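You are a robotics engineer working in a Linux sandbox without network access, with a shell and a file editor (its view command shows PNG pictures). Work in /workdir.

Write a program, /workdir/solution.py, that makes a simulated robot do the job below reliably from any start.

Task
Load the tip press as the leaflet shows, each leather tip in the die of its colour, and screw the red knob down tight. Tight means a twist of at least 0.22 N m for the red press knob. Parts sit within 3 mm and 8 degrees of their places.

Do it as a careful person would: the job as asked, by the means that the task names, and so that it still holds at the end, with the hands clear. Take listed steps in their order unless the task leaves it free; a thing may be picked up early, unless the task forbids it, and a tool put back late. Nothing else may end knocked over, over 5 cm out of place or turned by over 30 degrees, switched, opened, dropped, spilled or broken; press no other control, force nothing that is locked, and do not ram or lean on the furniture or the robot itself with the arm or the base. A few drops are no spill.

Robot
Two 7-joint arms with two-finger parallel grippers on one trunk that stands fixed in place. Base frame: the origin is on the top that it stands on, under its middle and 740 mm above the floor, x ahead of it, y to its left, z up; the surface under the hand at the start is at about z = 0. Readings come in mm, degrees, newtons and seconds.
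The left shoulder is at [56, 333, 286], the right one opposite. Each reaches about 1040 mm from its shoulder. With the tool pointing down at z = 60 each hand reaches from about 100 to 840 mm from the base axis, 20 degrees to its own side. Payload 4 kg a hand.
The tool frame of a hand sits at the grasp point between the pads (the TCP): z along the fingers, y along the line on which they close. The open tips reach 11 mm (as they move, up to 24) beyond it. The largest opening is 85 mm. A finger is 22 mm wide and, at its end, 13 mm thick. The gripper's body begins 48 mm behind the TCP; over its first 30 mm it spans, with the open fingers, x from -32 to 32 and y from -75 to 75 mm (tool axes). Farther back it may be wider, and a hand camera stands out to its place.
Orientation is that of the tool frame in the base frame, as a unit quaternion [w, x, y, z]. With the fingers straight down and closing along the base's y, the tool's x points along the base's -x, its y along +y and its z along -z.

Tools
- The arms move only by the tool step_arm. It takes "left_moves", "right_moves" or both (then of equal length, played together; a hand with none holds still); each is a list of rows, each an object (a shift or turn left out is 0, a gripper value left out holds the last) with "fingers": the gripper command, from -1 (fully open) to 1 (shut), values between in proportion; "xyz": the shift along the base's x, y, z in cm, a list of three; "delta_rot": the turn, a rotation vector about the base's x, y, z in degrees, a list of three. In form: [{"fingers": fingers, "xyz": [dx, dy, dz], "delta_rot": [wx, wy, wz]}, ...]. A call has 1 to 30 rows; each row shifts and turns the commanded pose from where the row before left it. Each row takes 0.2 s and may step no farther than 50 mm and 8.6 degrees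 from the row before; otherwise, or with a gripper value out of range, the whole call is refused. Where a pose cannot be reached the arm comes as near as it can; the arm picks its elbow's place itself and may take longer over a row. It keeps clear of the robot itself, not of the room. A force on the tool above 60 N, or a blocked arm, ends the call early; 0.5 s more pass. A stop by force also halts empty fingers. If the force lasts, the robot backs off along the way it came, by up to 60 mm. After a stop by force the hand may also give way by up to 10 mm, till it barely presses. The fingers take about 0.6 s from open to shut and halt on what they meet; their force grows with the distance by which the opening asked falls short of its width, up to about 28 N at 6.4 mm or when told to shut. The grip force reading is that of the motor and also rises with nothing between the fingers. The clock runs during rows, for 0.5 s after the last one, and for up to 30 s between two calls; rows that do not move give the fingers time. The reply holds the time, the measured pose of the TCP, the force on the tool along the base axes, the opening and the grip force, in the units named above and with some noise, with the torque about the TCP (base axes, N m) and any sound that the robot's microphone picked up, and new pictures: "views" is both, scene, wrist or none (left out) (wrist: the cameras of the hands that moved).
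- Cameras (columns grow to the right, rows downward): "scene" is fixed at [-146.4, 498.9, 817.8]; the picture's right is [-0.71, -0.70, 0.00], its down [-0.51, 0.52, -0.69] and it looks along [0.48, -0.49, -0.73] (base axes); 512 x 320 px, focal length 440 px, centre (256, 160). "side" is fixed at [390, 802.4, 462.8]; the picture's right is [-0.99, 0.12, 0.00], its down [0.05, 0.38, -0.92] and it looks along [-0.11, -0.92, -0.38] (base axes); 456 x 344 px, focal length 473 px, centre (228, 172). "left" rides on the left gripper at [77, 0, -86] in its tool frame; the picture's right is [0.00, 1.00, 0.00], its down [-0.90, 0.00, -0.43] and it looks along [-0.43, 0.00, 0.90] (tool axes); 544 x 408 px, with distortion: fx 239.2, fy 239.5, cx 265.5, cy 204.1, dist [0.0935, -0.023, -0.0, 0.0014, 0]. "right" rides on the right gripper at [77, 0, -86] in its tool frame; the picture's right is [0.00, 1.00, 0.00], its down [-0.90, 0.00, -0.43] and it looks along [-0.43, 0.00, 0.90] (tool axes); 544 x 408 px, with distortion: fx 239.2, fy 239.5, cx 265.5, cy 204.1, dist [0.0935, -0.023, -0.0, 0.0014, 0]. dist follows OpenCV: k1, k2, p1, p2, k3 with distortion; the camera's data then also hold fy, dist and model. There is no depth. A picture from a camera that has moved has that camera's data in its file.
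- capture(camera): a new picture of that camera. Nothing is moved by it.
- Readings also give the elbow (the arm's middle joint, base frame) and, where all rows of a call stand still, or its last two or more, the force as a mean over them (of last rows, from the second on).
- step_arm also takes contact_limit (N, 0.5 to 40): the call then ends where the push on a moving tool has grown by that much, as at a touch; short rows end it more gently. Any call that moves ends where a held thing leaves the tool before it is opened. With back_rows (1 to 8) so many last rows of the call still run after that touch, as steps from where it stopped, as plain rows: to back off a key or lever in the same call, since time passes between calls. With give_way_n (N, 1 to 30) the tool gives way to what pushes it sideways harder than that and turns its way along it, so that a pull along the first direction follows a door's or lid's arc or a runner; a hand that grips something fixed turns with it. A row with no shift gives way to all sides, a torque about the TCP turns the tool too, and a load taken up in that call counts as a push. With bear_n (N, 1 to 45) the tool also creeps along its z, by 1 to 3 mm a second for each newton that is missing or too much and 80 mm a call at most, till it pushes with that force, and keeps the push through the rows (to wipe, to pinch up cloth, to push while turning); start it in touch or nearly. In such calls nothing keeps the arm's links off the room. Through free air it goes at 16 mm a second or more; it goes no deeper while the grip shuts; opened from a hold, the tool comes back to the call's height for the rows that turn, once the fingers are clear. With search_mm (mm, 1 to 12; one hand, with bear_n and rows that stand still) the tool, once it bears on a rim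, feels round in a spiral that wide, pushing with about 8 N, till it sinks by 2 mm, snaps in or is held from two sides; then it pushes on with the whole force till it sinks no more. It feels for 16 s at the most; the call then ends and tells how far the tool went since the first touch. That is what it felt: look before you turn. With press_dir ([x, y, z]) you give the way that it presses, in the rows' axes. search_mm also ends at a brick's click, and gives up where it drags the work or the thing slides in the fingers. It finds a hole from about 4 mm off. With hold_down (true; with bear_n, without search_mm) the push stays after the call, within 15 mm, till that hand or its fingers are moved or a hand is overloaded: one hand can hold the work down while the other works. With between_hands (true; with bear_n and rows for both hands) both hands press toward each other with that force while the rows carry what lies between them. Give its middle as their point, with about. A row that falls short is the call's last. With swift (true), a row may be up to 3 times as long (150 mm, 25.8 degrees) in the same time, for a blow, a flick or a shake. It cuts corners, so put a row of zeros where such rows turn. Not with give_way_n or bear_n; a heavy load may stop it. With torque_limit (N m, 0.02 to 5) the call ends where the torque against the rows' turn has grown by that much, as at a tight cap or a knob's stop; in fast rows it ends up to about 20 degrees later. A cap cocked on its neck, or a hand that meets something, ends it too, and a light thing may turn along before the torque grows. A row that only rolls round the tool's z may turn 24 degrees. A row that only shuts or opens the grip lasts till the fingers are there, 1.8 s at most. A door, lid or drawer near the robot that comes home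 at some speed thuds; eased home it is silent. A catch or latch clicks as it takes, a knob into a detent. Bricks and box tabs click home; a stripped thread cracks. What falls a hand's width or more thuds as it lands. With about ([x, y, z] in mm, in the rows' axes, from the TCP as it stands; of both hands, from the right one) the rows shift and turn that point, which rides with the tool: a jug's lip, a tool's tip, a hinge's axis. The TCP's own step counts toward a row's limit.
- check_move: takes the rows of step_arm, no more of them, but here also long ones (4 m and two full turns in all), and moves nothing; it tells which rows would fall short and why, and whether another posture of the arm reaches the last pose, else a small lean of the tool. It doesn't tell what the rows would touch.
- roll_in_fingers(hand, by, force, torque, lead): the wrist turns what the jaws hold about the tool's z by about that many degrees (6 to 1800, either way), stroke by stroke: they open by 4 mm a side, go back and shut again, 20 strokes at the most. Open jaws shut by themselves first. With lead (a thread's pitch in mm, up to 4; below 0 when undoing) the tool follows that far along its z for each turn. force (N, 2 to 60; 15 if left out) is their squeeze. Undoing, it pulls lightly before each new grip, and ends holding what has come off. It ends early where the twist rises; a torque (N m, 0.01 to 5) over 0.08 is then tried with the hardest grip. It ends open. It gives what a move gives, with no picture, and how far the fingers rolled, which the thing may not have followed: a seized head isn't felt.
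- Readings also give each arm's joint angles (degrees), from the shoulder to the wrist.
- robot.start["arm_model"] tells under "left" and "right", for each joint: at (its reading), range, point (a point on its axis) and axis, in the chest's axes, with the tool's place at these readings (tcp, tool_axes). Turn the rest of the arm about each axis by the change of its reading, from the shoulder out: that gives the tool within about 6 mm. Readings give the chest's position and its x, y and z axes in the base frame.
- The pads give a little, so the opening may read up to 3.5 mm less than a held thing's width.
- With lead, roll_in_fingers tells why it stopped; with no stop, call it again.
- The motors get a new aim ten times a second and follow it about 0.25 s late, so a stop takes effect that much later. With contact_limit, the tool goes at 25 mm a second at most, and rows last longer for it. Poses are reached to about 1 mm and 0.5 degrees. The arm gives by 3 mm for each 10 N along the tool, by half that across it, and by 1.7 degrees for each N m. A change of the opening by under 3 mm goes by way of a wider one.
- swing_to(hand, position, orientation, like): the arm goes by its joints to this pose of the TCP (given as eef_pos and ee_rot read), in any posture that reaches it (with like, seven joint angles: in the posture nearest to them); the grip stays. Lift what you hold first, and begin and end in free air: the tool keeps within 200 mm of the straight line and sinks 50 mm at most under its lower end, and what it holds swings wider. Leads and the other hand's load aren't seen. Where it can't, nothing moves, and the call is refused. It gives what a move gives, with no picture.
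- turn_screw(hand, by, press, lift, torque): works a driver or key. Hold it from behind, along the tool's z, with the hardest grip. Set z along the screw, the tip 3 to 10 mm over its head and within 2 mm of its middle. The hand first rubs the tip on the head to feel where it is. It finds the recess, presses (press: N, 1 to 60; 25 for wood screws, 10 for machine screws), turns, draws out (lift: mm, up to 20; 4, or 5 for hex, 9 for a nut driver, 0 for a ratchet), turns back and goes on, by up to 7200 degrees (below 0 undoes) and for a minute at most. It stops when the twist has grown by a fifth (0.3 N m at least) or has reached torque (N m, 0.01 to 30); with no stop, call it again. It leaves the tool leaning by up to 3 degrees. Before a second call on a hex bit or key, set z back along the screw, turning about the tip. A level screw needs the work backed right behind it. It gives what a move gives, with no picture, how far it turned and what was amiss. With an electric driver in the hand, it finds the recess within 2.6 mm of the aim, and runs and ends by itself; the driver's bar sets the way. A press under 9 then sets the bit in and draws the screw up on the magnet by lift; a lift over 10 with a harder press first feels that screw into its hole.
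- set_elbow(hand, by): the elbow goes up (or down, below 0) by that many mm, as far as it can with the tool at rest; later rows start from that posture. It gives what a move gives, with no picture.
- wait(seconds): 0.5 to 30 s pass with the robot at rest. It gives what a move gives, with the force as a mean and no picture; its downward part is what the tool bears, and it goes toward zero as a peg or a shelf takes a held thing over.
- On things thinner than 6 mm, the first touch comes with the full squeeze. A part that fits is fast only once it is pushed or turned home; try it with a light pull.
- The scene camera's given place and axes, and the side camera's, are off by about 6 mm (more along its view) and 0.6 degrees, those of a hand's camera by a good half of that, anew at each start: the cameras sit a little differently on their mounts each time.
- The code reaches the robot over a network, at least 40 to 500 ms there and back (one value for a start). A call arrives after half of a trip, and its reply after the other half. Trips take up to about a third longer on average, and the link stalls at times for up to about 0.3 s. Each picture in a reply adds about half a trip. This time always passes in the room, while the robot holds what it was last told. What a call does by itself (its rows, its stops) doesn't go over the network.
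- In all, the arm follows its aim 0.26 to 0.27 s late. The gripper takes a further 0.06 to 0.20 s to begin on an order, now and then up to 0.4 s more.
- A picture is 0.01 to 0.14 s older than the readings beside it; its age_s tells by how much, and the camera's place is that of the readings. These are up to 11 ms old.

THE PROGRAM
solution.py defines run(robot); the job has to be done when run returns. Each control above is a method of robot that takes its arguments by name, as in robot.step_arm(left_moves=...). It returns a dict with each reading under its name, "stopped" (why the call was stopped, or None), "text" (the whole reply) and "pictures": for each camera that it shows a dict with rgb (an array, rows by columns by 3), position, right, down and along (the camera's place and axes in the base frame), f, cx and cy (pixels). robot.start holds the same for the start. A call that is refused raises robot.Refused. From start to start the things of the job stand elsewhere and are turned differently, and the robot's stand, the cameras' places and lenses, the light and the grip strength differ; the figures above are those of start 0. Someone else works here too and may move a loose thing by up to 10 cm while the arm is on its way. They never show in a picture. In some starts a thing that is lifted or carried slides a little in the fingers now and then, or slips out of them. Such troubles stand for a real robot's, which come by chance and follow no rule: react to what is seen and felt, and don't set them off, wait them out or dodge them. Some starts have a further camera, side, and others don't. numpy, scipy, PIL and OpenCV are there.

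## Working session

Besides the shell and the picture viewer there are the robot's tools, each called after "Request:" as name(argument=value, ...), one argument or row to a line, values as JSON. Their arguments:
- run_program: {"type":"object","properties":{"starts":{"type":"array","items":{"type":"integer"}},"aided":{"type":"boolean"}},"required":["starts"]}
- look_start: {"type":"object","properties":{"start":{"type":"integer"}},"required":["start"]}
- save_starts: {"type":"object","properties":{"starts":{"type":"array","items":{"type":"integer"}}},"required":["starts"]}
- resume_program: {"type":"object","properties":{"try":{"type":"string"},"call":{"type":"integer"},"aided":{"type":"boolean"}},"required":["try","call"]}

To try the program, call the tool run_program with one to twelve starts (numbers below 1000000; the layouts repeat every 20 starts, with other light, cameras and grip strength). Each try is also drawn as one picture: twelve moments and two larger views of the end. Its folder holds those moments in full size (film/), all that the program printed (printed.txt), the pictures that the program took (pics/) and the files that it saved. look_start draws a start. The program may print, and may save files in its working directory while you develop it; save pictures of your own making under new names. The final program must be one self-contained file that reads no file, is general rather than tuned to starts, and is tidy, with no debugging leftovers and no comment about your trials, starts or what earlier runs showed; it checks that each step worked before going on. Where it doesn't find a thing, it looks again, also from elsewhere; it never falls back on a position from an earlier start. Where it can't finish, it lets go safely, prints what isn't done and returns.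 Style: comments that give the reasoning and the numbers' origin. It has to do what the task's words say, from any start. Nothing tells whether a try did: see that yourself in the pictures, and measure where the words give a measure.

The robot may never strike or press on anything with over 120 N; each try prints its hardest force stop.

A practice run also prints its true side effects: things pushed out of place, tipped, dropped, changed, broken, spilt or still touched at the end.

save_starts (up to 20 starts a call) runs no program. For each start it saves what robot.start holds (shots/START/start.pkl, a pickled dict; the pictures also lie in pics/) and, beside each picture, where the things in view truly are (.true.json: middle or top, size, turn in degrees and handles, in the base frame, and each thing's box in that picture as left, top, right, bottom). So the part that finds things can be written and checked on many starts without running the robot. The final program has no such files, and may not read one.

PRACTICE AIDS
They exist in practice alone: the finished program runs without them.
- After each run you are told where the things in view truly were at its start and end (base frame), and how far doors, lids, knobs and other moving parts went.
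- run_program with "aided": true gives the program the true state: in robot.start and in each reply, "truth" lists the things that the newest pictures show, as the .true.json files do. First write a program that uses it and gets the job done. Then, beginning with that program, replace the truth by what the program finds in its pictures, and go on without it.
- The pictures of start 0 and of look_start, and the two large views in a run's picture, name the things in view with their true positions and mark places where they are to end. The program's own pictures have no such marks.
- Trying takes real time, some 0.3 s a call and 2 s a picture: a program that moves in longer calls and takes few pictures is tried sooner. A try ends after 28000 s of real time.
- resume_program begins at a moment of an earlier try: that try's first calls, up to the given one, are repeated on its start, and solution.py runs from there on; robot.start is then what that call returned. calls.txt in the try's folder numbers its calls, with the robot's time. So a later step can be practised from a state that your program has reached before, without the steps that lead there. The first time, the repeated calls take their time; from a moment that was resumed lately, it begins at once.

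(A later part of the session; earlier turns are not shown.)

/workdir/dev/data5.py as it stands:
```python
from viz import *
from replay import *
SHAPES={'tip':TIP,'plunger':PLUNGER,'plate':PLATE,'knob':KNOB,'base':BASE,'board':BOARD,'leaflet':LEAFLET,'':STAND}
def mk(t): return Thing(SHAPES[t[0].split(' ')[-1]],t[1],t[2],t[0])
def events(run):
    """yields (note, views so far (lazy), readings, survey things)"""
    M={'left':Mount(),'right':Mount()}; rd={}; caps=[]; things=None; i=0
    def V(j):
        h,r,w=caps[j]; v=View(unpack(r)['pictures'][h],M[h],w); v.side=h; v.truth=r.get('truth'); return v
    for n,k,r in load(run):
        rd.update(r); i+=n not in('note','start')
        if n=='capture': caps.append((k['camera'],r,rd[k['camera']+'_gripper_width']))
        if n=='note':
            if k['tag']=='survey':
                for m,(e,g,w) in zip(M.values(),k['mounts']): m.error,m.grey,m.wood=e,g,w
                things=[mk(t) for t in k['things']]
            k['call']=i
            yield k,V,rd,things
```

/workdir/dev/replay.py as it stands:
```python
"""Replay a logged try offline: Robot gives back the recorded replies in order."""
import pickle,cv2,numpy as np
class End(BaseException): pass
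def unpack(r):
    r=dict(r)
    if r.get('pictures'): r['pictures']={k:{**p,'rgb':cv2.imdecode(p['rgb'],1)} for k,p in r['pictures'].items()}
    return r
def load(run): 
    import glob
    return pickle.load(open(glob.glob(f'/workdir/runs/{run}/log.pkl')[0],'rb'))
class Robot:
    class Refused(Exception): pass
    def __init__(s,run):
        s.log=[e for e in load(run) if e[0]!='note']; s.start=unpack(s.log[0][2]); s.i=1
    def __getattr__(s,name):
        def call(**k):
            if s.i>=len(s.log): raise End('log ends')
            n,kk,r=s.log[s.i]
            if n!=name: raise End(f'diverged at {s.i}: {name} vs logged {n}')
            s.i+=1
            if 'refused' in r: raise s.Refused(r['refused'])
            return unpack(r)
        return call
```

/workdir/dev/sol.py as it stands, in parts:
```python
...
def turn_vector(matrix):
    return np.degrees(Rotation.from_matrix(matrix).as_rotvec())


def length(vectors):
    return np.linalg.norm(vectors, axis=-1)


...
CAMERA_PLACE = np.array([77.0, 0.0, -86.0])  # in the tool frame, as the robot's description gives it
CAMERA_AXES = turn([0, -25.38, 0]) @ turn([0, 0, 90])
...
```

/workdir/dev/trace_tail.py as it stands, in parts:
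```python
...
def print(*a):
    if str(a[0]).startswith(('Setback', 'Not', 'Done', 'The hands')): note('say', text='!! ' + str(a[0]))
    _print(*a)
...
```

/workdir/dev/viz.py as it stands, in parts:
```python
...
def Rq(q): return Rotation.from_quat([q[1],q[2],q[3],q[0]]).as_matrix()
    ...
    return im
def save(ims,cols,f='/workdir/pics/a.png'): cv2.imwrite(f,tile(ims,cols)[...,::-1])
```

```bash
cd /workdir && cat > dev/calls.py <<'EOF'
import sys,pickle,numpy as np
np.set_printoptions(precision=1,suppress=True,linewidth=200)
L=[e for e in pickle.load(open(f'/workdir/runs/{sys.argv[1]}/log.pkl','rb')) if e[0]!='note']
a,b=int(sys.argv[2]),int(sys.argv[3]); full=len(sys.argv)>4
for i in range(a,b+1):
    n,k,r=L[i]
    if n=='step_arm':
        h='left' if 'left_moves' in k else 'right'; rows=k[h+'_moves']; s=np.sum([x.get('xyz',[0,0,0]) for x in rows],0)*10
        print(i,h[0],len(rows),'rows',s,[x['fingers'] for x in rows if 'fingers' in x][:1],{q:v for q,v in k.items() if 'moves' not in q},'t',r.get('t'),'pos',np.array(r[h+'_eef_pos']),'F',np.array(r[h+'_ft_force']),'w',r[h+'_gripper_width'],(r.get('stopped') or '')[:200 if full else 40])
        if full and sys.argv[4]=='2': print('   ',r['text'][:900])
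    else: print(i,n,{q:v for q,v in k.items() if q not in('like','orientation')},r.get('t'),(r.get('stopped') or '')[:200])
EOF
python3 dev/calls.py 015_start1 55 70; python3 dev/calls.py 015_start1 97 112; python3 dev/calls.py 015_start1 104 104 2
```

```text
55 capture {'camera': 'left'} None 
56 l 18 rows [-11.  -24.3 -43.7] [] {} t 145.5 pos [324.8  41.9  79. ] F [-0.3 -0.6  1. ] w 85.2 
57 capture {'camera': 'left'} None 
58 l 1 rows [0 0 0] [0.3411764705882353] {} t 151.1 pos [324.8  41.8  78.9] F [0.1 0.7 0.9] w 28.4 
59 l 7 rows [-9.3 16.9  2.5] [] {} t 153.1 pos [315.2  59.3  81.6] F [-0.7 -0.1  0.1] w 28.4 
60 capture {'camera': 'left'} None 
61 l 3 rows [  0.   -0.6 -15.2] [] {} t 154.4 pos [315.7  57.7  66.3] F [ 0.3 -0.5 -1. ] w 28.4 
62 l 7 rows [ -0.5   1.  -23.9] [] {'contact_limit': 4.0} t 156.3 pos [315.1  59.7  42. ] F [-0.4 -0.4 -0.4] w 28.4 
63 l 2 rows [ 0.1 -1.  -2.6] [] {'contact_limit': 4.0} t 157.5 pos [314.9  58.4  39.8] F [-0.1  0.   0.2] w 28.4 
64 l 2 rows [ 0.3  0.3 -0.4] [] {'contact_limit': 4.0} t 158.5 pos [315.7  58.8  38.6] F [0.3 0.5 0.2] w 28.4 
65 l 2 rows [-0.5 -0.1  0.8] [] {'contact_limit': 4.0} t 159.5 pos [314.9  58.8  39.7] F [-0.5 -0.4  0.2] w 28.4 
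66 l 4 rows [ 0.3 -0.1 -3.3] [] {'contact_limit': 4.0} t 160.9 pos [315.9  58.6  36.6] F [0.  0.8 0.5] w 28.4 
67 l 1 rows [0 0 0] [1.0] {} t 162.1 pos [315.9  58.5  36.6] F [-0.1 -0.2  0.1] w 0.0 
68 l 1 rows [0 0 0] [0.3411764705882353] {} t 163.2 pos [315.9  58.5  36.6] F [-0.2  0.5  0.1] w 27.8 
69 l 5 rows [ 0.  0. 30.] [] {'contact_limit': 15} t 165.2 pos [315.7  58.9  66.5] F [-0.4  0.4 -0.3] w 27.8 
70 l 13 rows [ -68.8 -117.9   75.5] [] {} t 168.7 pos [246.4 -59.5 142.4] F [-0.2  0.2  0. ] w 27.8 
97 r 10 rows [ -1.3  -0.2 -33.4] [] {'contact_limit': 4.0} t 234.3 pos [258.2 -82.3  76.4] F [ 0.3 -1.  -0.4] w 14.0 
98 capture {'camera': 'right'} None 
99 r 4 rows [ 0.6 -0.9 -8.8] [] {'contact_limit': 4.0} t 235.8 pos [258.7 -82.2  68.2] F [-0.4 -0.5  0.1] w 14.0 
100 r 2 rows [ 0.1 -1.  -1.1] [] {'contact_limit': 3.0} t 236.8 pos [259.  -83.7  66.8] F [ 0.9  0.  -0.2] w 14.0 
101 r 2 rows [-0.2  0.5  0.3] [] {'contact_limit': 3.0} t 237.8 pos [259.2 -83.4  66.9] F [ 0.1 -0.1  0.5] w 14.0 
102 r 2 rows [-0.4  0.2  0.2] [] {'contact_limit': 3.0} t 238.8 pos [258.1 -82.9  67.5] F [ 0.6 -0.9  0. ] w 14.0 
103 r 2 rows [ 0.7 -0.3 -0.4] [] {'contact_limit': 3.0} t 239.8 pos [259.1 -83.6  67.4] F [ 0.7 -0.1 -0.4] w 14.0 
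104 r 11 rows [-0.2  0.4 -9.3] [] {'contact_limit': 3.0} t 241.5 pos [258.8 -83.3  64.1] F [ 0.  -0.4  0. ] w 14.0 stopped in row 6 (right hand): the force
105 r 2 rows [-0.  0.  3.] [] {} t 242.5 pos [259.2 -82.9  67.5] F [-0.3 -0.9  0.3] w 14.0 
106 r 2 rows [-0.4 -1.3 -0.4] [] {'contact_limit': 3.0} t 243.4 pos [258.6 -84.3  66.8] F [0.1 0.1 0.5] w 14.0 
107 r 2 rows [0.2 0.1 0.3] [] {'contact_limit': 3.0} t 244.4 pos [258.6 -84.3  66.7] F [ 0.1 -1.1 -0.2] w 14.0 
108 r 2 rows [0.2 0.1 0.4] [] {'contact_limit': 3.0} t 245.4 pos [258.9 -84.2  66.6] F [ 0.4 -0.4 -0.2] w 14.0 
109 r 2 rows [-0.1  0.   0.5] [] {'contact_limit': 3.0} t 246.4 pos [259.2 -84.   68.1] F [ 0.9 -0.4  0.6] w 14.0 
110 r 12 rows [ -0.4  -0.2 -10. ] [] {'contact_limit': 3.0} t 248.5 pos [258.6 -83.8  63.2] F [0.1 1.  0.7] w 14.0 stopped in row 8 (right hand): the force
111 r 2 rows [-0.  0.  3.] [] {} t 249.5 pos [259.4 -84.5  66.1] F [-0.4 -0.8  0.5] w 14.0 
112 r 2 rows [-0.5  2.3  1. ] [] {'contact_limit': 3.0} t 250.5 pos [258.2 -82.2  67.2] F [-0.4 -0.1  1.4] w 14.0 
104 r 11 rows [-0.2  0.4 -9.3] [] {'contact_limit': 3.0} t 241.5 pos [258.8 -83.3  64.1] F [ 0.  -0.4  0. ] w 14.0 stopped in row 6 (right hand): the force on the tool changed by as much as was asked; the commanded pose now lies on the row's line, as far along as the tool got
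    t: 241.5
left_eef_pos: [379.3, 558.3, 339.9]
left_ee_rot: [0.002, 0.708, -0.706, 0.002]
left_ft_force: [-0.7, 0.4, 0.0]
left_torque: [-0.01, 0.02, -0.01]
left_gripper_width: 85.0
left_grip_force: 0.0
left_joint angles: [-33.9, 11.3, 2.6, 87.6, -0.8, 81.2, 126.4]
left_elbow: [126.7, 381.1, 699.7]
right_eef_pos: [258.8, -83.3, 64.1]
right_ee_rot: [0.001, -0.691, 0.723, -0.002]
right_ft_force: [0.0, -0.4, 0.0]
right_torque: [0.0, 0.0, 0.02]
right_gripper_width: 14.0
right_grip_force: 44.3
right_joint angles: [62.9, 27.1, 15.3, 129.8, -16.0, 24.7, -127.2]
right_elbow: [153.5, -160.7, 660.6]
right joints allow a turn about the tool's z of: [100.0, -360.0]
chest position: [0.1, 0.1, 285.9]
chest axes: [[1.0, 0.0, 0.0], [0.0, 1.0, 0.0], [0.0, 0.0, 1.0]]
stopped in row 6 (right hand): the force on the tool changed by as much as was asked; the commanded pose now lies on the row's line, as far alo
```

```bash
cd /workdir && cat > dev/t23.py <<'EOF'
from data5 import *
import sys
L=[e for e in load(sys.argv[1]) if e[0]!='note']
prev={}
for i,(n,k,r) in enumerate(L[:int(sys.argv[2])]):
    for t in r.get('truth') or []:
        nm=t.get('name'); p=t.get('middle') or t.get('top') or t.get('position')
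        if p is None: print(t); break
        if nm in prev and length(np.subtract(p,prev[nm][0]))>3: print(i,nm,'moved',prev[nm],'->',p)
        prev[nm]=(p,i)
print([e[2]['truth'][0] for e in L if e[2].get('truth')][0])
EOF
cd dev && python3 t23.py 015_start1 100 | cut -c1-400; cd ..; python3 -c "
import cv2,numpy as np
ims=[cv2.imread(f'runs/015_start1/pics/{i:03d}_left.png') for i in (57,60)]
print([i is None for i in ims])
cv2.imwrite('pics/a.png',np.hstack(ims))"; ls runs/015_start1/pics | sed -n 40,60p | tr '\n' ' '
```

```text
{'name': 'tip press base', 'centre': [260.0, -54.0, 52.0], 'size': [140.0, 104.0, 85.0], 'yaw': 57.0, 'tilt': 0, 'foot_top_z': [9.0, 94.0]}
{'name': 'tip press base', 'centre': [260.0, -54.0, 52.0], 'size': [140.0, 104.0, 85.0], 'yaw': 57.0, 'tilt': 0, 'foot_top_z': [9.0, 94.0]}
{'name': 'tip press base', 'centre': [260.0, -54.0, 52.0], 'size': [140.0, 104.0, 85.0], 'yaw': 57.0, 'tilt': 0, 'foot_top_z': [9.0, 94.0]}
{'name': 'tip press base', 'centre': [260.0, -54.0, 52.0], 'size': [140.0, 104.0, 85.0], 'yaw': 57.0, 'tilt': 0, 'foot_top_z': [9.0, 94.0]}
{'name': 'tip press base', 'centre': [260.0, -54.0, 52.0], 'size': [140.0, 104.0, 85.0], 'yaw': 57.0, 'tilt': 0, 'foot_top_z': [9.0, 94.0]}
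{'name': 'tip press base', 'centre': [260.0, -54.0, 52.0], 'size': [140.0, 104.0, 85.0], 'yaw': 57.0, 'tilt': 0, 'foot_top_z': [9.0, 94.0]}
{'name': 'tip press base', 'centre': [260.0, -54.0, 52.0], 'size': [140.0, 104.0, 85.0], 'yaw': 57.0, 'tilt': 0, 'foot_top_z': [9.0, 94.0]}
{'name': 'tip press base', 'centre': [260.0, -54.0, 52.0], 'size': [140.0, 104.0, 85.0], 'yaw': 57.0, 'tilt': 0, 'foot_top_z': [9.0, 94.0]}
{'name': 'tip press base', 'centre': [260.0, -54.0, 52.0], 'size': [140.0, 104.0, 85.0], 'yaw': 57.0, 'tilt': 0, 'foot_top_z': [9.0, 94.0]}
{'name': 'tip press base', 'centre': [260.0, -54.0, 52.0], 'size': [140.0, 104.0, 85.0], 'yaw': 57.0, 'tilt': 0, 'foot_top_z': [9.0, 94.0]}
{'name': 'tip press base', 'centre': [260.0, -54.0, 52.0], 'size': [140.0, 104.0, 85.0], 'yaw': 57.0, 'tilt': 0, 'foot_top_z': [9.0, 94.0]}
{'name': 'tip press base', 'centre': [260.0, -54.0, 52.0], 'size': [140.0, 104.0, 85.0], 'yaw': 57.0, 'tilt': 0, 'foot_top_z': [9.0, 94.0]}
{'name': 'tip press base', 'centre': [260.0, -54.0, 52.0], 'size': [140.0, 104.0, 85.0], 'yaw': 57.0, 'tilt': 0, 'foot_top_z': [9.0, 94.0]}
{'name': 'tip press base', 'centre': [260.0, -54.0, 52.0], 'size': [140.0, 104.0, 85.0], 'yaw': 57.0, 'tilt': 0, 'foot_top_z': [9.0, 94.0]}
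{'name': 'tip press base', 'centre': [260.0, -54.0, 52.0], 'size': [140.0, 104.0, 85.0], 'yaw': 57.0, 'tilt': 0, 'foot_top_z': [9.0, 94.0]}
{'name': 'tip press base', 'centre': [260.0, -54.0, 52.0], 'size': [140.0, 104.0, 85.0], 'yaw': 57.0, 'tilt': 0, 'foot_top_z': [9.0, 94.0]}
{'name': 'tip press base', 'centre': [260.0, -54.0, 52.0], 'size': [140.0, 104.0, 85.0], 'yaw': 57.0, 'tilt': 0, 'foot_top_z': [9.0, 94.0]}
{'name': 'tip press base', 'centre': [260.0, -54.0, 52.0], 'size': [140.0, 104.0, 85.0], 'yaw': 57.0, 'tilt': 0, 'foot_top_z': [9.0, 94.0]}
{'name': 'tip press base', 'centre': [260.0, -54.0, 52.0], 'size': [140.0, 104.0, 85.0], 'yaw': 57.0, 'tilt': 0, 'foot_top_z': [9.0, 94.0]}
{'name': 'tip press base', 'centre': [260.0, -54.0, 52.0], 'size': [140.0, 104.0, 85.0], 'yaw': 57.0, 'tilt': 0, 'foot_top_z': [9.0, 94.0]}
{'name': 'tip press base', 'centre': [260.0, -54.0, 52.0], 'size': [140.0, 104.0, 85.0], 'yaw': 57.0, 'tilt': 0, 'foot_top_z': [9.0, 94.0]}
{'name': 'tip press base', 'centre': [260.0, -54.0, 52.0], 'size': [140.0, 104.0, 85.0], 'yaw': 57.0, 'tilt': 0, 'foot_top_z': [9.0, 94.0]}
{'name': 'tip press base', 'centre': [260.0, -54.0, 52.0], 'size': [140.0, 104.0, 85.0], 'yaw': 57.0, 'tilt': 0, 'foot_top_z': [9.0, 94.0]}
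{'name': 'tip press base', 'centre': [260.0, -54.0, 52.0], 'size': [140.0, 104.0, 85.0], 'yaw': 57.0, 'tilt': 0, 'foot_top_z': [9.0, 94.0]}
{'name': 'tip press base', 'centre': [260.0, -54.0, 52.0], 'size': [140.0, 104.0, 85.0], 'yaw': 57.0, 'tilt': 0, 'foot_top_z': [9.0, 94.0]}
{'name': 'tip press base', 'centre': [260.0, -54.0, 52.0], 'size': [140.0, 104.0, 85.0], 'yaw': 57.0, 'tilt': 0, 'foot_top_z': [9.0, 94.0]}
{'name': 'tip press base', 'centre': [260.0, -54.0, 52.0], 'size': [140.0, 104.0, 85.0], 'yaw': 57.0, 'tilt': 0, 'foot_top_z': [9.0, 94.0]}
{'name': 'tip press base', 'centre': [260.0, -54.0, 52.0], 'size': [140.0, 104.0, 85.0], 'yaw': 57.0, 'tilt': 0, 'foot_top_z': [9.0, 94.0]}
{'name': 'tip press base', 'centre': [260.0, -54.0, 52.0], 'size': [140.0, 104.0, 85.0], 'yaw': 57.0, 'tilt': 0, 'foot_top_z': [9.0, 94.0]}
{'name': 'tip press base', 'centre': [260.0, -54.0, 52.0], 'size': [140.0, 104.0, 85.0], 'yaw': 57.0, 'tilt': 0, 'foot_top_z': [9.0, 94.0]}
{'name': 'tip press base', 'centre': [260.0, -54.0, 52.0], 'size': [140.0, 104.0, 85.0], 'yaw': 57.0, 'tilt': 0, 'foot_top_z': [9.0, 94.0]}
{'name': 'tip press base', 'centre': [260.0, -54.0, 52.0], 'size': [140.0, 104.0, 85.0], 'yaw': 57.0, 'tilt': 0, 'foot_top_z': [9.0, 94.0]}
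{'name': 'tip press base', 'centre': [260.0, -54.0, 52.0], 'size': [140.0, 104.0, 85.0], 'yaw': 57.0, 'tilt': 0, 'foot_top_z': [9.0, 94.0]}
{'name': 'tip press base', 'centre': [260.0, -54.0, 52.0], 'size': [140.0, 104.0, 85.0], 'yaw': 57.0, 'tilt': 0, 'foot_top_z': [9.0, 94.0]}
{'name': 'tip press base', 'centre': [260.0, -54.0, 52.0], 'size': [140.0, 104.0, 85.0], 'yaw': 57.0, 'tilt': 0, 'foot_top_z': [9.0, 94.0]}
{'name': 'tip press base', 'centre': [260.0, -54.0, 52.0], 'size': [140.0, 104.0, 85.0], 'yaw': 57.0, 'tilt': 0, 'foot_top_z': [9.0, 94.0]}
{'name': 'tip press base', 'centre': [260.0, -54.0, 52.0], 'size': [140.0, 104.0, 85.0], 'yaw': 57.0, 'tilt': 0, 'foot_top_z': [9.0, 94.0]}
{'name': 'tip press base', 'centre': [260.0, -54.0, 52.0], 'size': [140.0, 104.0, 85.0], 'yaw': 57.0, 'tilt': 0, 'foot_top_z': [9.0, 94.0]}
{'name': 'tip press base', 'centre': [260.0, -54.0, 52.0], 'size': [140.0, 104.0, 85.0], 'yaw': 57.0, 'tilt': 0, 'foot_top_z': [9.0, 94.0]}
{'name': 'tip press base', 'centre': [260.0, -54.0, 52.0], 'size': [140.0, 104.0, 85.0], 'yaw': 57.0, 'tilt': 0, 'foot_top_z': [9.0, 94.0]}
{'name': 'tip press base', 'centre': [260.0, -54.0, 52.0], 'size': [140.0, 104.0, 85.0], 'yaw': 57.0, 'tilt': 0, 'foot_top_z': [9.0, 94.0]}
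{'name': 'tip press base', 'centre': [260.0, -54.0, 52.0], 'size': [140.0, 104.0, 85.0], 'yaw': 57.0, 'tilt': 0, 'foot_top_z': [9.0, 94.0]}
{'name': 'tip press base', 'centre': [260.0, -54.0, 52.0], 'size': [140.0, 104.0, 85.0], 'yaw': 57.0, 'tilt': 0, 'foot_top_z': [9.0, 94.0]}
{'name': 'tip press base', 'centre': [260.0, -54.0, 52.0], 'size': [140.0, 104.0, 85.0], 'yaw': 57.0, 'tilt': 0, 'foot_top_z': [9.0, 94.0]}
{'name': 'tip press base', 'centre': [260.0, -54.0, 52.0], 'size': [140.0, 104.0, 85.0], 'yaw': 57.0, 'tilt': 0, 'foot_top_z': [9.0, 94.0]}
{'name': 'tip press base', 'centre': [260.0, -54.0, 52.0], 'size': [140.0, 104.0, 85.0], 'yaw': 57.0, 'tilt': 0, 'foot_top_z': [9.0, 94.0]}
{'name': 'tip press base', 'centre': [260.0, -54.0, 52.0], 'size': [140.0, 104.0, 85.0], 'yaw': 57.0, 'tilt': 0, 'foot_top_z': [9.0, 94.0]}
{'name': 'tip press base', 'centre': [260.0, -54.0, 52.0], 'size': [140.0, 104.0, 85.0], 'yaw': 57.0, 'tilt': 0, 'foot_top_z': [9.0, 94.0]}
{'name': 'tip press base', 'centre': [260.0, -54.0, 52.0], 'size': [140.0, 104.0, 85.0], 'yaw': 57.0, 'tilt': 0, 'foot_top_z': [9.0, 94.0]}
{'name': 'tip press base', 'centre': [260.0, -54.0, 52.0], 'size': [140.0, 104.0, 85.0], 'yaw': 57.0, 'tilt': 0, 'foot_top_z': [9.0, 94.0]}
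{'name': 'tip press base', 'centre': [260.0, -54.0, 52.0], 'size': [140.0, 104.0, 85.0], 'yaw': 57.0, 'tilt': 0, 'foot_top_z': [9.0, 94.0]}
{'name': 'tip press base', 'centre': [260.0, -54.0, 52.0], 'size': [140.0, 104.0, 85.0], 'yaw': 57.0, 'tilt': 0, 'foot_top_z': [9.0, 94.0]}
{'name': 'tip press base', 'centre': [260.0, -54.0, 52.0], 'size': [140.0, 104.0, 85.0], 'yaw': 57.0, 'tilt': 0, 'foot_top_z': [9.0, 94.0]}
{'name': 'tip press base', 'centre': [260.0, -54.0, 52.0], 'size': [140.0, 104.0, 85.0], 'yaw': 57.0, 'tilt': 0, 'foot_top_z': [9.0, 94.0]}
{'name': 'tip press base', 'centre': [260.0, -54.0, 52.0], 'size': [140.0, 104.0, 85.0], 'yaw': 57.0, 'tilt': 0, 'foot_top_z': [9.0, 94.0]}
{'name': 'tip press base', 'centre': [260.0, -54.0, 52.0], 'size': [140.0, 104.0, 85.0], 'yaw': 57.0, 'tilt': 0, 'foot_top_z': [9.0, 94.0]}
{'name': 'tip press base', 'centre': [260.0, -54.0, 52.0], 'size': [140.0, 104.0, 85.0], 'yaw': 57.0, 'tilt': 0, 'foot_top_z': [9.0, 94.0]}
{'name': 'tip press base', 'centre': [260.0, -54.0, 52.0], 'size': [140.0, 104.0, 85.0], 'yaw': 57.0, 'tilt': 0, 'foot_top_z': [9.0, 94.0]}
{'name': 'tip press base', 'centre': [260.0, -54.0, 52.0], 'size': [140.0, 104.0, 85.0], 'yaw': 57.0, 'tilt': 0, 'foot_top_z': [9.0, 94.0]}
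{'name': 'tip press base', 'centre': [260.0, -54.0, 52.0], 'size': [140.0, 104.0, 85.0], 'yaw': 57.0, 'tilt': 0, 'foot_top_z': [9.0, 94.0]}
{'name': 'tip press base', 'centre': [260.0, -54.0, 52.0], 'size': [140.0, 104.0, 85.0], 'yaw': 57.0, 'tilt': 0, 'foot_top_z': [9.0, 94.0]}
{'name': 'tip press base', 'centre': [260.0, -54.0, 52.0], 'size': [140.0, 104.0, 85.0], 'yaw': 57.0, 'tilt': 0, 'foot_top_z': [9.0, 94.0]}
{'name': 'tip press base', 'centre': [260.0, -54.0, 52.0], 'size': [140.0, 104.0, 85.0], 'yaw': 57.0, 'tilt': 0, 'foot_top_z': [9.0, 94.0]}
{'name': 'tip press base', 'centre': [260.0, -54.0, 52.0], 'size': [140.0, 104.0, 85.0], 'yaw': 57.0, 'tilt': 0, 'foot_top_z': [9.0, 94.0]}
{'name': 'tip press base', 'centre': [260.0, -54.0, 52.0], 'size': [140.0, 104.0, 85.0], 'yaw': 57.0, 'tilt': 0, 'foot_top_z': [9.0, 94.0]}
{'name': 'tip press base', 'centre': [260.0, -54.0, 52.0], 'size': [140.0, 104.0, 85.0], 'yaw': 57.0, 'tilt': 0, 'foot_top_z': [9.0, 94.0]}
{'name': 'tip press base', 'centre': [260.0, -54.0, 52.0], 'size': [140.0, 104.0, 85.0], 'yaw': 57.0, 'tilt': 0, 'foot_top_z': [9.0, 94.0]}
{'name': 'tip press base', 'centre': [260.0, -54.0, 52.0], 'size': [140.0, 104.0, 85.0], 'yaw': 57.0, 'tilt': 0, 'foot_top_z': [9.0, 94.0]}
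{'name': 'tip press base', 'centre': [260.0, -54.0, 52.0], 'size': [140.0, 104.0, 85.0], 'yaw': 57.0, 'tilt': 0, 'foot_top_z': [9.0, 94.0]}
{'name': 'tip press base', 'centre': [260.0, -54.0, 52.0], 'size': [140.0, 104.0, 85.0], 'yaw': 57.0, 'tilt': 0, 'foot_top_z': [9.0, 94.0]}
{'name': 'tip press base', 'centre': [260.0, -54.0, 52.0], 'size': [140.0, 104.0, 85.0], 'yaw': 57.0, 'tilt': 0, 'foot_top_z': [9.0, 94.0]}
{'name': 'tip press base', 'centre': [260.0, -54.0, 52.0], 'size': [140.0, 104.0, 85.0], 'yaw': 57.0, 'tilt': 0, 'foot_top_z': [9.0, 94.0]}
{'name': 'tip press base', 'centre': [260.0, -54.0, 52.0], 'size': [140.0, 104.0, 85.0], 'yaw': 57.0, 'tilt': 0, 'foot_top_z': [9.0, 94.0]}
{'name': 'tip press base', 'centre': [260.0, -54.0, 52.0], 'size': [140.0, 104.0, 85.0], 'yaw': 57.0, 'tilt': 0, 'foot_top_z': [9.0, 94.0]}
{'name': 'tip press base', 'centre': [260.0, -54.0, 52.0], 'size': [140.0, 104.0, 85.0], 'yaw': 57.0, 'tilt': 0, 'foot_top_z': [9.0, 94.0]}
{'name': 'tip press base', 'centre': [260.0, -54.0, 52.0], 'size': [140.0, 104.0, 85.0], 'yaw': 57.0, 'tilt': 0, 'foot_top_z': [9.0, 94.0]}
{'name': 'tip press base', 'centre': [260.0, -54.0, 52.0], 'size': [140.0, 104.0, 85.0], 'yaw': 57.0, 'tilt': 0, 'foot_top_z': [9.0, 94.0]}
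{'name': 'tip press base', 'centre': [260.0, -54.0, 52.0], 'size': [140.0, 104.0, 85.0], 'yaw': 57.0, 'tilt': 0, 'foot_top_z': [9.0, 94.0]}
{'name': 'tip press base', 'centre': [260.0, -54.0, 52.0], 'size': [140.0, 104.0, 85.0], 'yaw': 57.0, 'tilt': 0, 'foot_top_z': [9.0, 94.0]}
{'name': 'tip press base', 'centre': [260.0, -54.0, 52.0], 'size': [140.0, 104.0, 85.0], 'yaw': 57.0, 'tilt': 0, 'foot_top_z': [9.0, 94.0]}
{'name': 'tip press base', 'centre': [260.0, -54.0, 52.0], 'size': [140.0, 104.0, 85.0], 'yaw': 57.0, 'tilt': 0, 'foot_top_z': [9.0, 94.0]}
{'name': 'tip press base', 'centre': [260.0, -54.0, 52.0], 'size': [140.0, 104.0, 85.0], 'yaw': 57.0, 'tilt': 0, 'foot_top_z': [9.0, 94.0]}
{'name': 'tip press base', 'centre': [260.0, -54.0, 52.0], 'size': [140.0, 104.0, 85.0], 'yaw': 57.0, 'tilt': 0, 'foot_top_z': [9.0, 94.0]}
{'name': 'tip press base', 'centre': [260.0, -54.0, 52.0], 'size': [140.0, 104.0, 85.0], 'yaw': 57.0, 'tilt': 0, 'foot_top_z': [9.0, 94.0]}
{'name': 'tip press base', 'centre': [260.0, -54.0, 52.0], 'size': [140.0, 104.0, 85.0], 'yaw': 57.0, 'tilt': 0, 'foot_top_z': [9.0, 94.0]}
{'name': 'tip press base', 'centre': [260.0, -54.0, 52.0], 'size': [140.0, 104.0, 85.0], 'yaw': 57.0, 'tilt': 0, 'foot_top_z': [9.0, 94.0]}
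{'name': 'tip press base', 'centre': [260.0, -54.0, 52.0], 'size': [140.0, 104.0, 85.0], 'yaw': 57.0, 'tilt': 0, 'foot_top_z': [9.0, 94.0]}
{'name': 'tip press base', 'centre': [260.0, -54.0, 52.0], 'size': [140.0, 104.0, 85.0], 'yaw': 57.0, 'tilt': 0, 'foot_top_z': [9.0, 94.0]}
{'name': 'tip press base', 'centre': [260.0, -54.0, 52.0], 'size': [140.0, 104.0, 85.0], 'yaw': 57.0, 'tilt': 0, 'foot_top_z': [9.0, 94.0]}
{'name': 'tip press base', 'centre': [260.0, -54.0, 52.0], 'size': [140.0, 104.0, 85.0], 'yaw': 57.0, 'tilt': 0, 'foot_top_z': [9.0, 94.0]}
{'name': 'tip press base', 'centre': [260.0, -54.0, 52.0], 'size': [140.0, 104.0, 85.0], 'yaw': 57.0, 'tilt': 0, 'foot_top_z': [9.0, 94.0]}
{'name': 'tip press base', 'centre': [260.0, -54.0, 52.0], 'size': [140.0, 104.0, 85.0], 'yaw': 57.0, 'tilt': 0, 'foot_top_z': [9.0, 94.0]}
{'name': 'tip press base', 'centre': [260.0, -54.0, 52.0], 'size': [140.0, 104.0, 85.0], 'yaw': 57.0, 'tilt': 0, 'foot_top_z': [9.0, 94.0]}
{'name': 'tip press base', 'centre': [260.0, -54.0, 52.0], 'size': [140.0, 104.0, 85.0], 'yaw': 57.0, 'tilt': 0, 'foot_top_z': [9.0, 94.0]}
{'name': 'tip press base', 'centre': [260.0, -54.0, 52.0], 'size': [140.0, 104.0, 85.0], 'yaw': 57.0, 'tilt': 0, 'foot_top_z': [9.0, 94.0]}
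{'name': 'tip press base', 'centre': [260.0, -54.0, 52.0], 'size': [140.0, 104.0, 85.0], 'yaw': 57.0, 'tilt': 0, 'foot_top_z': [9.0, 94.0]}
{'name': 'tip press base', 'centre': [260.0, -54.0, 52.0], 'size': [140.0, 104.0, 85.0], 'yaw': 57.0, 'tilt': 0, 'foot_top_z': [9.0, 94.0]}
{'name': 'tip press base', 'centre': [260.0, -54.0, 52.0], 'size': [140.0, 104.0, 85.0], 'yaw': 57.0, 'tilt': 0, 'foot_top_z': [9.0, 94.0]}
{'name': 'tip press base', 'centre': [260.0, -54.0, 52.0], 'size': [140.0, 104.0, 85.0], 'yaw': 57.0, 'tilt': 0, 'foot_top_z': [9.0, 94.0]}
{'name': 'tip press base', 'centre': [260.0, -54.0, 52.0], 'size': [140.0, 104.0, 85.0], 'yaw': 57.0, 'tilt': 0, 'foot_top_z': [9.0, 94.0]}
{'name': 'tip press base', 'centre': [260.0, -54.0, 52.0], 'size': [140.0, 104.0, 85.0], 'yaw': 57.0, 'tilt': 0, 'foot_top_z': [9.0, 94.0]}
[True, True]
063_left.png 066_left.json 066_left.png 069_left.json 069_left.png 072_left.json 072_left.png 074_left.json 074_left.png 078_left.json 078_left.png 092_left.json 092_left.png 094_left.json 094_left.png 097_left.json 097_left.png 099_left.json 099_left.png 107_right.json 107_right.png [ WARN:0@0.006] global loadsave.cpp:275 findDecoder imread_('runs/015_start1/pics/057_left.png'): can't open/read file: check file path/integrity
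[ WARN:0@0.006] global loadsave.cpp:275 findDecoder imread_('runs/015_start1/pics/060_left.png'): can't open/read file: check file path/integrity
Traceback (most recent call last):
  File "<string>", line 5, in <module>
    cv2.imwrite('pics/a.png',np.hstack(ims))
    ~~~~~~~~~~~^^^^^^^^^^^^^^^^^^^^^^^^^^^^^
cv2.error: OpenCV(4.12.0) :-1: error: (-5:Bad argument) in function 'imwrite'
> Overload resolution failed:
>  - img data type = object is not supported
>  - Expected Ptr<cv::UMat> for argument 'img'
```

```bash
cd /workdir && cat > dev/t23.py <<'EOF'
from data5 import *
import sys
L=[e for e in load(sys.argv[1]) if e[0]!='note']
prev={}
for i,(n,k,r) in enumerate(L[:int(sys.argv[2])]):
    for t in r.get('truth') or []:
        nm=t['name']; p=t['centre']
        if nm in prev and length(np.subtract(p,prev[nm][0]))>3: print(i,nm,'moved',prev[nm],'->',p,t['tilt'])
        prev[nm]=(p,i)
if len(sys.argv)>3:
    cv2.imwrite('/workdir/pics/a.png',np.hstack([list(unpack(L[int(i)][2])['pictures'].values())[0]['rgb'] for i in sys.argv[3:]])[...,::-1])
EOF
cd dev && python3 t23.py 015_start1 100 57 60 | cut -c1-200 | head
```

```text
0 brass plunger moved ([397.0, -2.0, 23.0], 0) -> [432.0, -147.0, 14.0] 0
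0 brass plunger moved ([432.0, -147.0, 14.0], 0) -> [410.0, 209.0, 14.0] 0
1 brass plunger moved ([410.0, 209.0, 14.0], 0) -> [397.0, -2.0, 23.0] 0
1 brass plunger moved ([397.0, -2.0, 23.0], 1) -> [432.0, -147.0, 14.0] 0
1 brass plunger moved ([432.0, -147.0, 14.0], 1) -> [410.0, 209.0, 14.0] 0
2 brass plunger moved ([410.0, 209.0, 14.0], 1) -> [397.0, -2.0, 23.0] 0
2 brass plunger moved ([397.0, -2.0, 23.0], 2) -> [432.0, -147.0, 14.0] 0
2 brass plunger moved ([432.0, -147.0, 14.0], 2) -> [410.0, 209.0, 14.0] 0
3 brass plunger moved ([410.0, 209.0, 14.0], 2) -> [397.0, -2.0, 23.0] 0
3 brass plunger moved ([397.0, -2.0, 23.0], 3) -> [432.0, -147.0, 14.0] 0
```

View /workdir/pics/a.png

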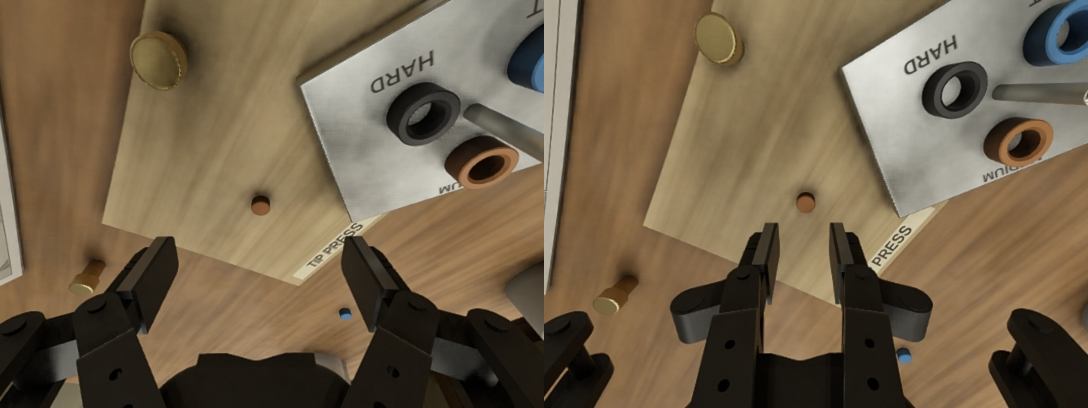

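```bash
cd /workdir/dev && python3 t23.py 015_start1 600 | grep -v plunger | cut -c1-200 | head -30; grep -i -n "moved\|someone\|side effect" ../runs/015_start1/printed.txt | head
```

```text
61 brown leather tip moved ([315.0, 59.0, 13.0], 60) -> [376.0, 28.0, 13.0] 3
92 blue leather tip moved ([135.0, 167.0, 4.0], 91) -> [135.0, 167.0, 50.0] 0
93 blue leather tip moved ([135.0, 167.0, 50.0], 92) -> [227.0, 31.0, 146.0] 3
94 blue leather tip moved ([227.0, 31.0, 146.0], 93) -> [260.0, -82.0, 86.0] 0
97 blue leather tip moved ([260.0, -81.0, 87.0], 96) -> [258.0, -81.0, 53.0] 0
99 blue leather tip moved ([258.0, -81.0, 53.0], 98) -> [259.0, -81.0, 45.0] 0
104 blue leather tip moved ([259.0, -83.0, 44.0], 103) -> [259.0, -82.0, 41.0] 0
110 blue leather tip moved ([259.0, -83.0, 45.0], 109) -> [259.0, -83.0, 40.0] 0
116 blue leather tip moved ([259.0, -82.0, 45.0], 115) -> [259.0, -82.0, 41.0] 0
117 blue leather tip moved ([259.0, -82.0, 41.0], 116) -> [259.0, -81.0, 44.0] 0
123 blue leather tip moved ([258.0, -82.0, 41.0], 122) -> [258.0, -81.0, 44.0] 0
125 blue leather tip moved ([260.0, -82.0, 44.0], 124) -> [259.0, -82.0, 40.0] 0
126 blue leather tip moved ([259.0, -82.0, 40.0], 125) -> [260.0, -82.0, 43.0] 0
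132 blue leather tip moved ([259.0, -83.0, 42.0], 131) -> [259.0, -84.0, 45.0] 0
133 blue leather tip moved ([259.0, -84.0, 45.0], 132) -> [259.0, -80.0, 43.0] 0
137 blue leather tip moved ([259.0, -81.0, 42.0], 136) -> [259.0, -80.0, 45.0] 0
138 blue leather tip moved ([259.0, -80.0, 45.0], 137) -> [259.0, -85.0, 44.0] 0
141 blue leather tip moved ([258.0, -85.0, 46.0], 140) -> [259.0, -78.0, 44.0] 0
146 blue leather tip moved ([259.0, -79.0, 43.0], 145) -> [259.0, -78.0, 46.0] 0
147 blue leather tip moved ([259.0, -78.0, 46.0], 146) -> [260.0, -79.0, 75.0] 0
150 blue leather tip moved ([259.0, -79.0, 75.0], 149) -> [340.0, -179.0, 59.0] 1
151 blue leather tip moved ([340.0, -179.0, 59.0], 150) -> [341.0, -179.0, 20.0] 0
152 blue leather tip moved ([341.0, -179.0, 20.0], 151) -> [341.0, -179.0, 13.0] 0
175 black leather tip moved ([431.0, -70.0, 4.0], 174) -> [431.0, -70.0, 49.0] 1
176 black leather tip moved ([431.0, -70.0, 49.0], 175) -> [285.0, -42.0, 86.0] 1
179 black leather tip moved ([285.0, -42.0, 87.0], 178) -> [283.0, -41.0, 53.0] 1
181 black leather tip moved ([283.0, -41.0, 53.0], 180) -> [284.0, -41.0, 45.0] 1
186 black leather tip moved ([283.0, -41.0, 45.0], 185) -> [284.0, -41.0, 41.0] 1
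187 black leather tip moved ([284.0, -41.0, 41.0], 186) -> [284.0, -41.0, 45.0] 1
194 black leather tip moved ([285.0, -41.0, 44.0], 193) -> [282.0, -42.0, 44.0] 1
```

```bash
cd /workdir && cat > solution.py <<'EOF'
import numpy as np
def run(robot):
    r=robot.start
    p0=np.array(r['right_eef_pos'])
    def tz(r): return [t['centre'] for t in r.get('truth',[]) if t['name'].startswith(('blue','tip press'))]
    def go(p):
        nonlocal r
        d=(p-np.array(r['right_eef_pos']))/10
        r=robot.step_arm(right_moves=[{'xyz':d.tolist()},{'xyz':[0,0,0]}])
    for off in [(0,0),(1,0),(0,-1),(0,2),(0,3.5),(0,6),(-6,0),(0,0)]:
        go(np.array(r['right_eef_pos'])*[1,1,0]+[0,0,68.5]); go(p0+[*off,0]); go(p0+[*off,0])
        a=r['right_eef_pos']; t=r['t']
        r=robot.step_arm(right_moves=[{'xyz':[0,0,-.1]}]*10+[{'xyz':[0,0,0]}],contact_limit=3)
        b=r['right_eef_pos']
        r=robot.step_arm(right_moves=[{'xyz':[0,0,0]}]*6,bear_n=4)
        print(off,a,b,r['right_eef_pos'],r['right_ft_force'],tz(r),round(r['t']-t,1),r['stopped'])
    print(r['text'][-400:])
EOF
```

```text
(no output)
```

Request:
resume_program(
  try="015_start1",
  call=103,
  aided=true,
)

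```text
start 1: the program ran to its end; ended at 287 s after 40 calls; force stops 0; side effects: tp blue is still touched; picture: runs/016_start1/film.png
truly, at the start (base frame, mm): tip press base middle [260.0, -54.0, 52.0], turned 57.0 degrees; blue leather tip middle [135.0, 166.0, 4.0], turned -154.0 degrees; brass plunger middle [397.0, -2.0, 23.0], turned 118.0 degrees; brown leather tip middle [315.0, 59.0, 13.0], turned 14.0 degrees; brass plunger middle [432.0, -147.0, 14.0], turned 178.0 degrees; black leather tip middle [431.0, -71.0, 4.0], turned -135.0 degrees; brass plunger middle [410.0, 209.0, 14.0], turned -124.0 degrees; pressure plate middle [421.0, -306.0, 10.0], turned 42.0 degrees; red press knob middle [237.0, -256.0, 20.0], turned -143.0 degrees; tip press leaflet middle [568.0, 43.0, 133.0], turned -88.0 degrees; tip press board middle [318.0, -60.0, 5.0], turned -90.0 degrees
truly, at the end (base frame, mm): tip press base middle [260.0, -54.0, 52.0], turned 57.0 degrees; blue leather tip middle [259.0, -82.0, 41.0], turned -66.0 degrees; brass plunger middle [397.0, -2.0, 23.0], turned 118.0 degrees; brown leather tip middle [375.0, 28.0, 13.0], turned -3.0 degrees; brass plunger middle [432.0, -147.0, 14.0], turned 178.0 degrees; black leather tip middle [431.0, -71.0, 4.0], turned -135.0 degrees; brass plunger middle [410.0, 209.0, 14.0], turned -124.0 degrees; pressure plate middle [421.0, -306.0, 10.0], turned 42.0 degrees; red press knob middle [237.0, -256.0, 20.0], turned -143.0 degrees; tip press board middle [318.0, -60.0, 5.0], turned -90.0 degrees; tip press leaflet middle [568.0, 43.0, 133.0], turned -88.0 degrees
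(0, 0) [259.3, -82.7, 67.3] [258.9, -83.2, 64.8] [258.9, -83.0, 63.2] [0.7, 0.0, 3.5] [[260.0, -54.0, 52.0], [259.0, -82.0, 39.0], [318.0, -60.0, 5.0], [568.0, 43.0, 133.0]] 3.3 None
(1, 0) [260.5, -83.6, 66.9] [260.4, -83.4, 66.1] [259.8, -83.1, 65.6] [-0.8, 0.4, 4.6] [[260.0, -54.0, 52.0], [260.0, -82.0, 42.0], [318.0, -60.0, 5.0], [568.0, 43.0, 133.0]] 3.0 None
(0, -1) [258.9, -83.7, 67.8] [258.7, -83.6, 64.7] [258.9, -83.4, 63.4] [-1.2, -0.7, 4.0] [[260.0, -54.0, 52.0], [259.0, -82.0, 39.0], [318.0, -60.0, 5.0], [568.0, 43.0, 133.0]] 3.3 None
(0, 2) [259.2, -81.1, 67.0] [259.2, -81.2, 66.4] [259.1, -81.7, 65.9] [0.1, -2.2, 5.2] [[260.0, -54.0, 52.0], [259.0, -81.0, 42.0], [318.0, -60.0, 5.0], [568.0, 43.0, 133.0]] 2.9 None
(0, 3.5) [259.2, -79.1, 67.2] [259.4, -79.0, 67.1] [259.4, -78.8, 67.0] [0.4, -1.8, 5.2] [[260.0, -54.0, 52.0], [260.0, -78.0, 43.0], [318.0, -60.0, 5.0], [568.0, 43.0, 133.0]] 2.8 None
(0, 6) [259.0, -77.0, 67.0] [259.0, -77.0, 67.0] [259.0, -76.9, 66.9] [-0.3, -1.1, 2.9] [[260.0, -54.0, 52.0], [259.0, -76.0, 43.0], [318.0, -60.0, 5.0], [568.0, 43.0, 133.0]] 2.9 None
(-6, 0) [253.3, -82.5, 67.1] [253.3, -82.6, 67.2] [253.3, -82.5, 67.1] [-0.3, -0.5, 6.3] [[260.0, -54.0, 52.0], [253.0, -81.0, 43.0], [318.0, -60.0, 5.0], [568.0, 43.0, 133.0]] 2.8 None
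(0, 0) [259.9, -82.7, 68.3] [259.8, -82.9, 65.5] [259.2, -82.6, 64.9] [-1.3, -1.2, 5.2] [[260.0, -54.0, 52.0], [259.0, -82.0, 41.0], [318.0, -60.0, 5.0], [568.0, 43.0, 133.0]] 3.2 None
, -1.2, 5.2]
right_mean force: [-0.99, -1.12, 3.68]
right_torque: [-0.01, 0.0, -0.03]
right_gripper_width: 14.0
right_grip_force: 43.8
right_joint angles: [62.9, 26.9, 15.3, 129.9, -16.0, 24.7, -127.0]
right_elbow: [154.3, -159.4, 659.9]
right joints allow a turn about the tool's z of: [100.0, -360.0]
chest position: [0.1, 0.1, 285.9]
chest axes: [[1.0, 0.0, 0.0], [0.0, 1.0, 0.0], [0.0, 0.0, 1.0]]
```

```bash
cd /workdir && cat > /tmp/rel.py <<'EOF'
import numpy as np
OFF=@OFF@
def run(robot):
    r=robot.start
    p0=np.array([258.9,-83.2,68.5])
    def tz(r): return [(t['centre'],t['tilt']) for t in r.get('truth',[]) if t['name'].startswith(('blue'))]
    def go(p):
        nonlocal r
        d=(p-np.array(r['right_eef_pos']))/10
        r=robot.step_arm(right_moves=[{'xyz':d.tolist()},{'xyz':[0,0,0]}])
    for i in range(5):
        if np.linalg.norm(p0+[*OFF,0]-r['right_eef_pos'])>.4: go(p0+[*OFF,0])
    r=robot.step_arm(right_moves=[{'xyz':[0,0,-.1]}]*10+[{'xyz':[0,0,0]}],contact_limit=3)
    r=robot.step_arm(right_moves=[{'xyz':[0,0,0]}]*6,bear_n=4)
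    print(np.round(r['right_eef_pos']-p0+[0,0,1.5],1),r['right_mean force'],tz(r))
    r=robot.step_arm(right_moves=[{'fingers':1-22/42.5}])
    print(tz(r))
    r=robot.step_arm(right_moves=[{'xyz':[0,0,1]}]*4)
    print(tz(r))
EOF
sed 's/@OFF@/(2.4,0)/' /tmp/rel.py > solution.py
```

```text
(no output)
```

Request:
resume_program(
  try="015_start1",
  call=103,
  aided=true,
)

```text
start 1: the program ran to its end; ended at 249 s after 9 calls; force stops 0; side effects: none; picture: runs/017_start1/film.png
truly, at the start (base frame, mm): tip press base middle [260.0, -54.0, 52.0], turned 57.0 degrees; blue leather tip middle [135.0, 166.0, 4.0], turned -154.0 degrees; brass plunger middle [397.0, -2.0, 23.0], turned 118.0 degrees; brown leather tip middle [315.0, 59.0, 13.0], turned 14.0 degrees; brass plunger middle [432.0, -147.0, 14.0], turned 178.0 degrees; black leather tip middle [431.0, -71.0, 4.0], turned -135.0 degrees; brass plunger middle [410.0, 209.0, 14.0], turned -124.0 degrees; pressure plate middle [421.0, -306.0, 10.0], turned 42.0 degrees; red press knob middle [237.0, -256.0, 20.0], turned -143.0 degrees; tip press leaflet middle [568.0, 43.0, 133.0], turned -88.0 degrees; tip press board middle [318.0, -60.0, 5.0], turned -90.0 degrees
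truly, at the end (base frame, mm): tip press base middle [260.0, -54.0, 52.0], turned 57.0 degrees; blue leather tip middle [259.0, -82.0, 39.0], turned -71.0 degrees; brass plunger middle [397.0, -2.0, 23.0], turned 118.0 degrees; brown leather tip middle [375.0, 28.0, 13.0], turned -3.0 degrees; brass plunger middle [432.0, -147.0, 14.0], turned 178.0 degrees; black leather tip middle [431.0, -71.0, 4.0], turned -135.0 degrees; brass plunger middle [410.0, 209.0, 14.0], turned -124.0 degrees; pressure plate middle [421.0, -306.0, 10.0], turned 42.0 degrees; red press knob middle [237.0, -256.0, 20.0], turned -143.0 degrees; tip press board middle [318.0, -60.0, 5.0], turned -90.0 degrees; tip press leaflet middle [568.0, 43.0, 133.0], turned -88.0 degrees
[ 2.6  0.7 -0.1] [-0.52, -0.45, 3.77] [([262.0, -81.0, 43.0], 1)]
[([259.0, -82.0, 39.0], 55)]
[([259.0, -82.0, 39.0], 55)]
```

```bash
cd /workdir && sed 's/@OFF@/(0,1.6)/' /tmp/rel.py > solution.py
```

```text
(no output)
```

Request:
resume_program(
  try="015_start1",
  call=103,
  aided=true,
)

```text
start 1: the program ran to its end; ended at 250 s after 9 calls; force stops 0; side effects: none; picture: runs/018_start1/film.png
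truly, at the start (base frame, mm): tip press base middle [260.0, -54.0, 52.0], turned 57.0 degrees; blue leather tip middle [135.0, 166.0, 4.0], turned -154.0 degrees; brass plunger middle [397.0, -2.0, 23.0], turned 118.0 degrees; brown leather tip middle [315.0, 59.0, 13.0], turned 14.0 degrees; brass plunger middle [432.0, -147.0, 14.0], turned 178.0 degrees; black leather tip middle [431.0, -71.0, 4.0], turned -135.0 degrees; brass plunger middle [410.0, 209.0, 14.0], turned -124.0 degrees; pressure plate middle [421.0, -306.0, 10.0], turned 42.0 degrees; red press knob middle [237.0, -256.0, 20.0], turned -143.0 degrees; tip press leaflet middle [568.0, 43.0, 133.0], turned -88.0 degrees; tip press board middle [318.0, -60.0, 5.0], turned -90.0 degrees
truly, at the end (base frame, mm): tip press base middle [260.0, -54.0, 52.0], turned 57.0 degrees; blue leather tip middle [259.0, -82.0, 29.0], turned -65.0 degrees; brass plunger middle [397.0, -2.0, 23.0], turned 118.0 degrees; brown leather tip middle [375.0, 28.0, 13.0], turned -3.0 degrees; brass plunger middle [432.0, -147.0, 14.0], turned 178.0 degrees; black leather tip middle [431.0, -71.0, 4.0], turned -135.0 degrees; brass plunger middle [410.0, 209.0, 14.0], turned -124.0 degrees; pressure plate middle [421.0, -306.0, 10.0], turned 42.0 degrees; red press knob middle [237.0, -256.0, 20.0], turned -143.0 degrees; tip press board middle [318.0, -60.0, 5.0], turned -90.0 degrees; tip press leaflet middle [568.0, 43.0, 133.0], turned -88.0 degrees
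[ 0.   0.8 -1.8] [-0.78, -0.88, 3.87] [([259.0, -81.0, 41.0], 1)]
[([259.0, -82.0, 29.0], 0)]
[([259.0, -82.0, 29.0], 0)]
```

```bash
cd /workdir/dev && cat > t24.py <<'EOF'
from data5 import *
import sys
np.set_printoptions(precision=2,suppress=True,linewidth=200)
rd={}; i=0; out={'left':[],'right':[]}
for n,k,r in load(sys.argv[1]):
    if n=='note': continue
    rd.update(r)
    if n=='capture':
        h=k['camera']; p=r['pictures'][h]
        A=Rotation.from_matrix(np.c_[p["right"],p["down"],p["along"]]).as_matrix()@CAMERA_AXES.T
        d=np.array(p['position'])-A@CAMERA_PLACE-rd[h+'_eef_pos']; R=Rq(rd[h+'_ee_rot'])
        out[h].append(np.r_[d,d@R,turn_vector(R.T@A)])
for h,D in out.items():
    D=np.array(D); print(h,len(D),'mean',D.mean(0),'sd',D.std(0)); print(D[9:21,:3].T)
EOF
python3 t24.py 015_start1
```

```text
left 50 mean [ 0.66  0.7   0.38 -0.73  0.16 -0.32 -0.   -0.1   0.05] sd [0.25 0.21 0.15 0.36 0.62 0.17 0.05 0.04 0.05]
[[-0.01  0.46  0.41  0.25  0.85  0.52  0.26  0.73  0.69  0.62  0.91  0.63]
 [ 0.51  1.01  0.89  0.93  0.67  1.03  0.8   0.65  0.68  1.    0.31  0.46]
 [ 0.22  0.24  0.58  0.25  0.11  0.42  0.43  0.22  0.53  0.25  0.44  0.26]]
right 52 mean [-0.41 -0.05  0.66 -0.24 -0.21 -0.64  0.   -0.1   0.04] sd [0.28 0.28 0.15 0.4  0.31 0.18 0.06 0.04 0.04]
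[[ 0.22 -0.45 -0.49 -0.39 -0.72 -0.66 -0.91 -0.24 -0.07 -0.7  -0.52 -1.1 ]
 [ 0.09  0.59  0.84  0.59  0.34 -0.35 -0.17 -0.04 -0.08  0.03  0.09  0.18]
 [ 0.55  0.66  0.71  0.56  0.63  0.59  0.8   0.81  0.61  0.54  0.41  0.82]]
```

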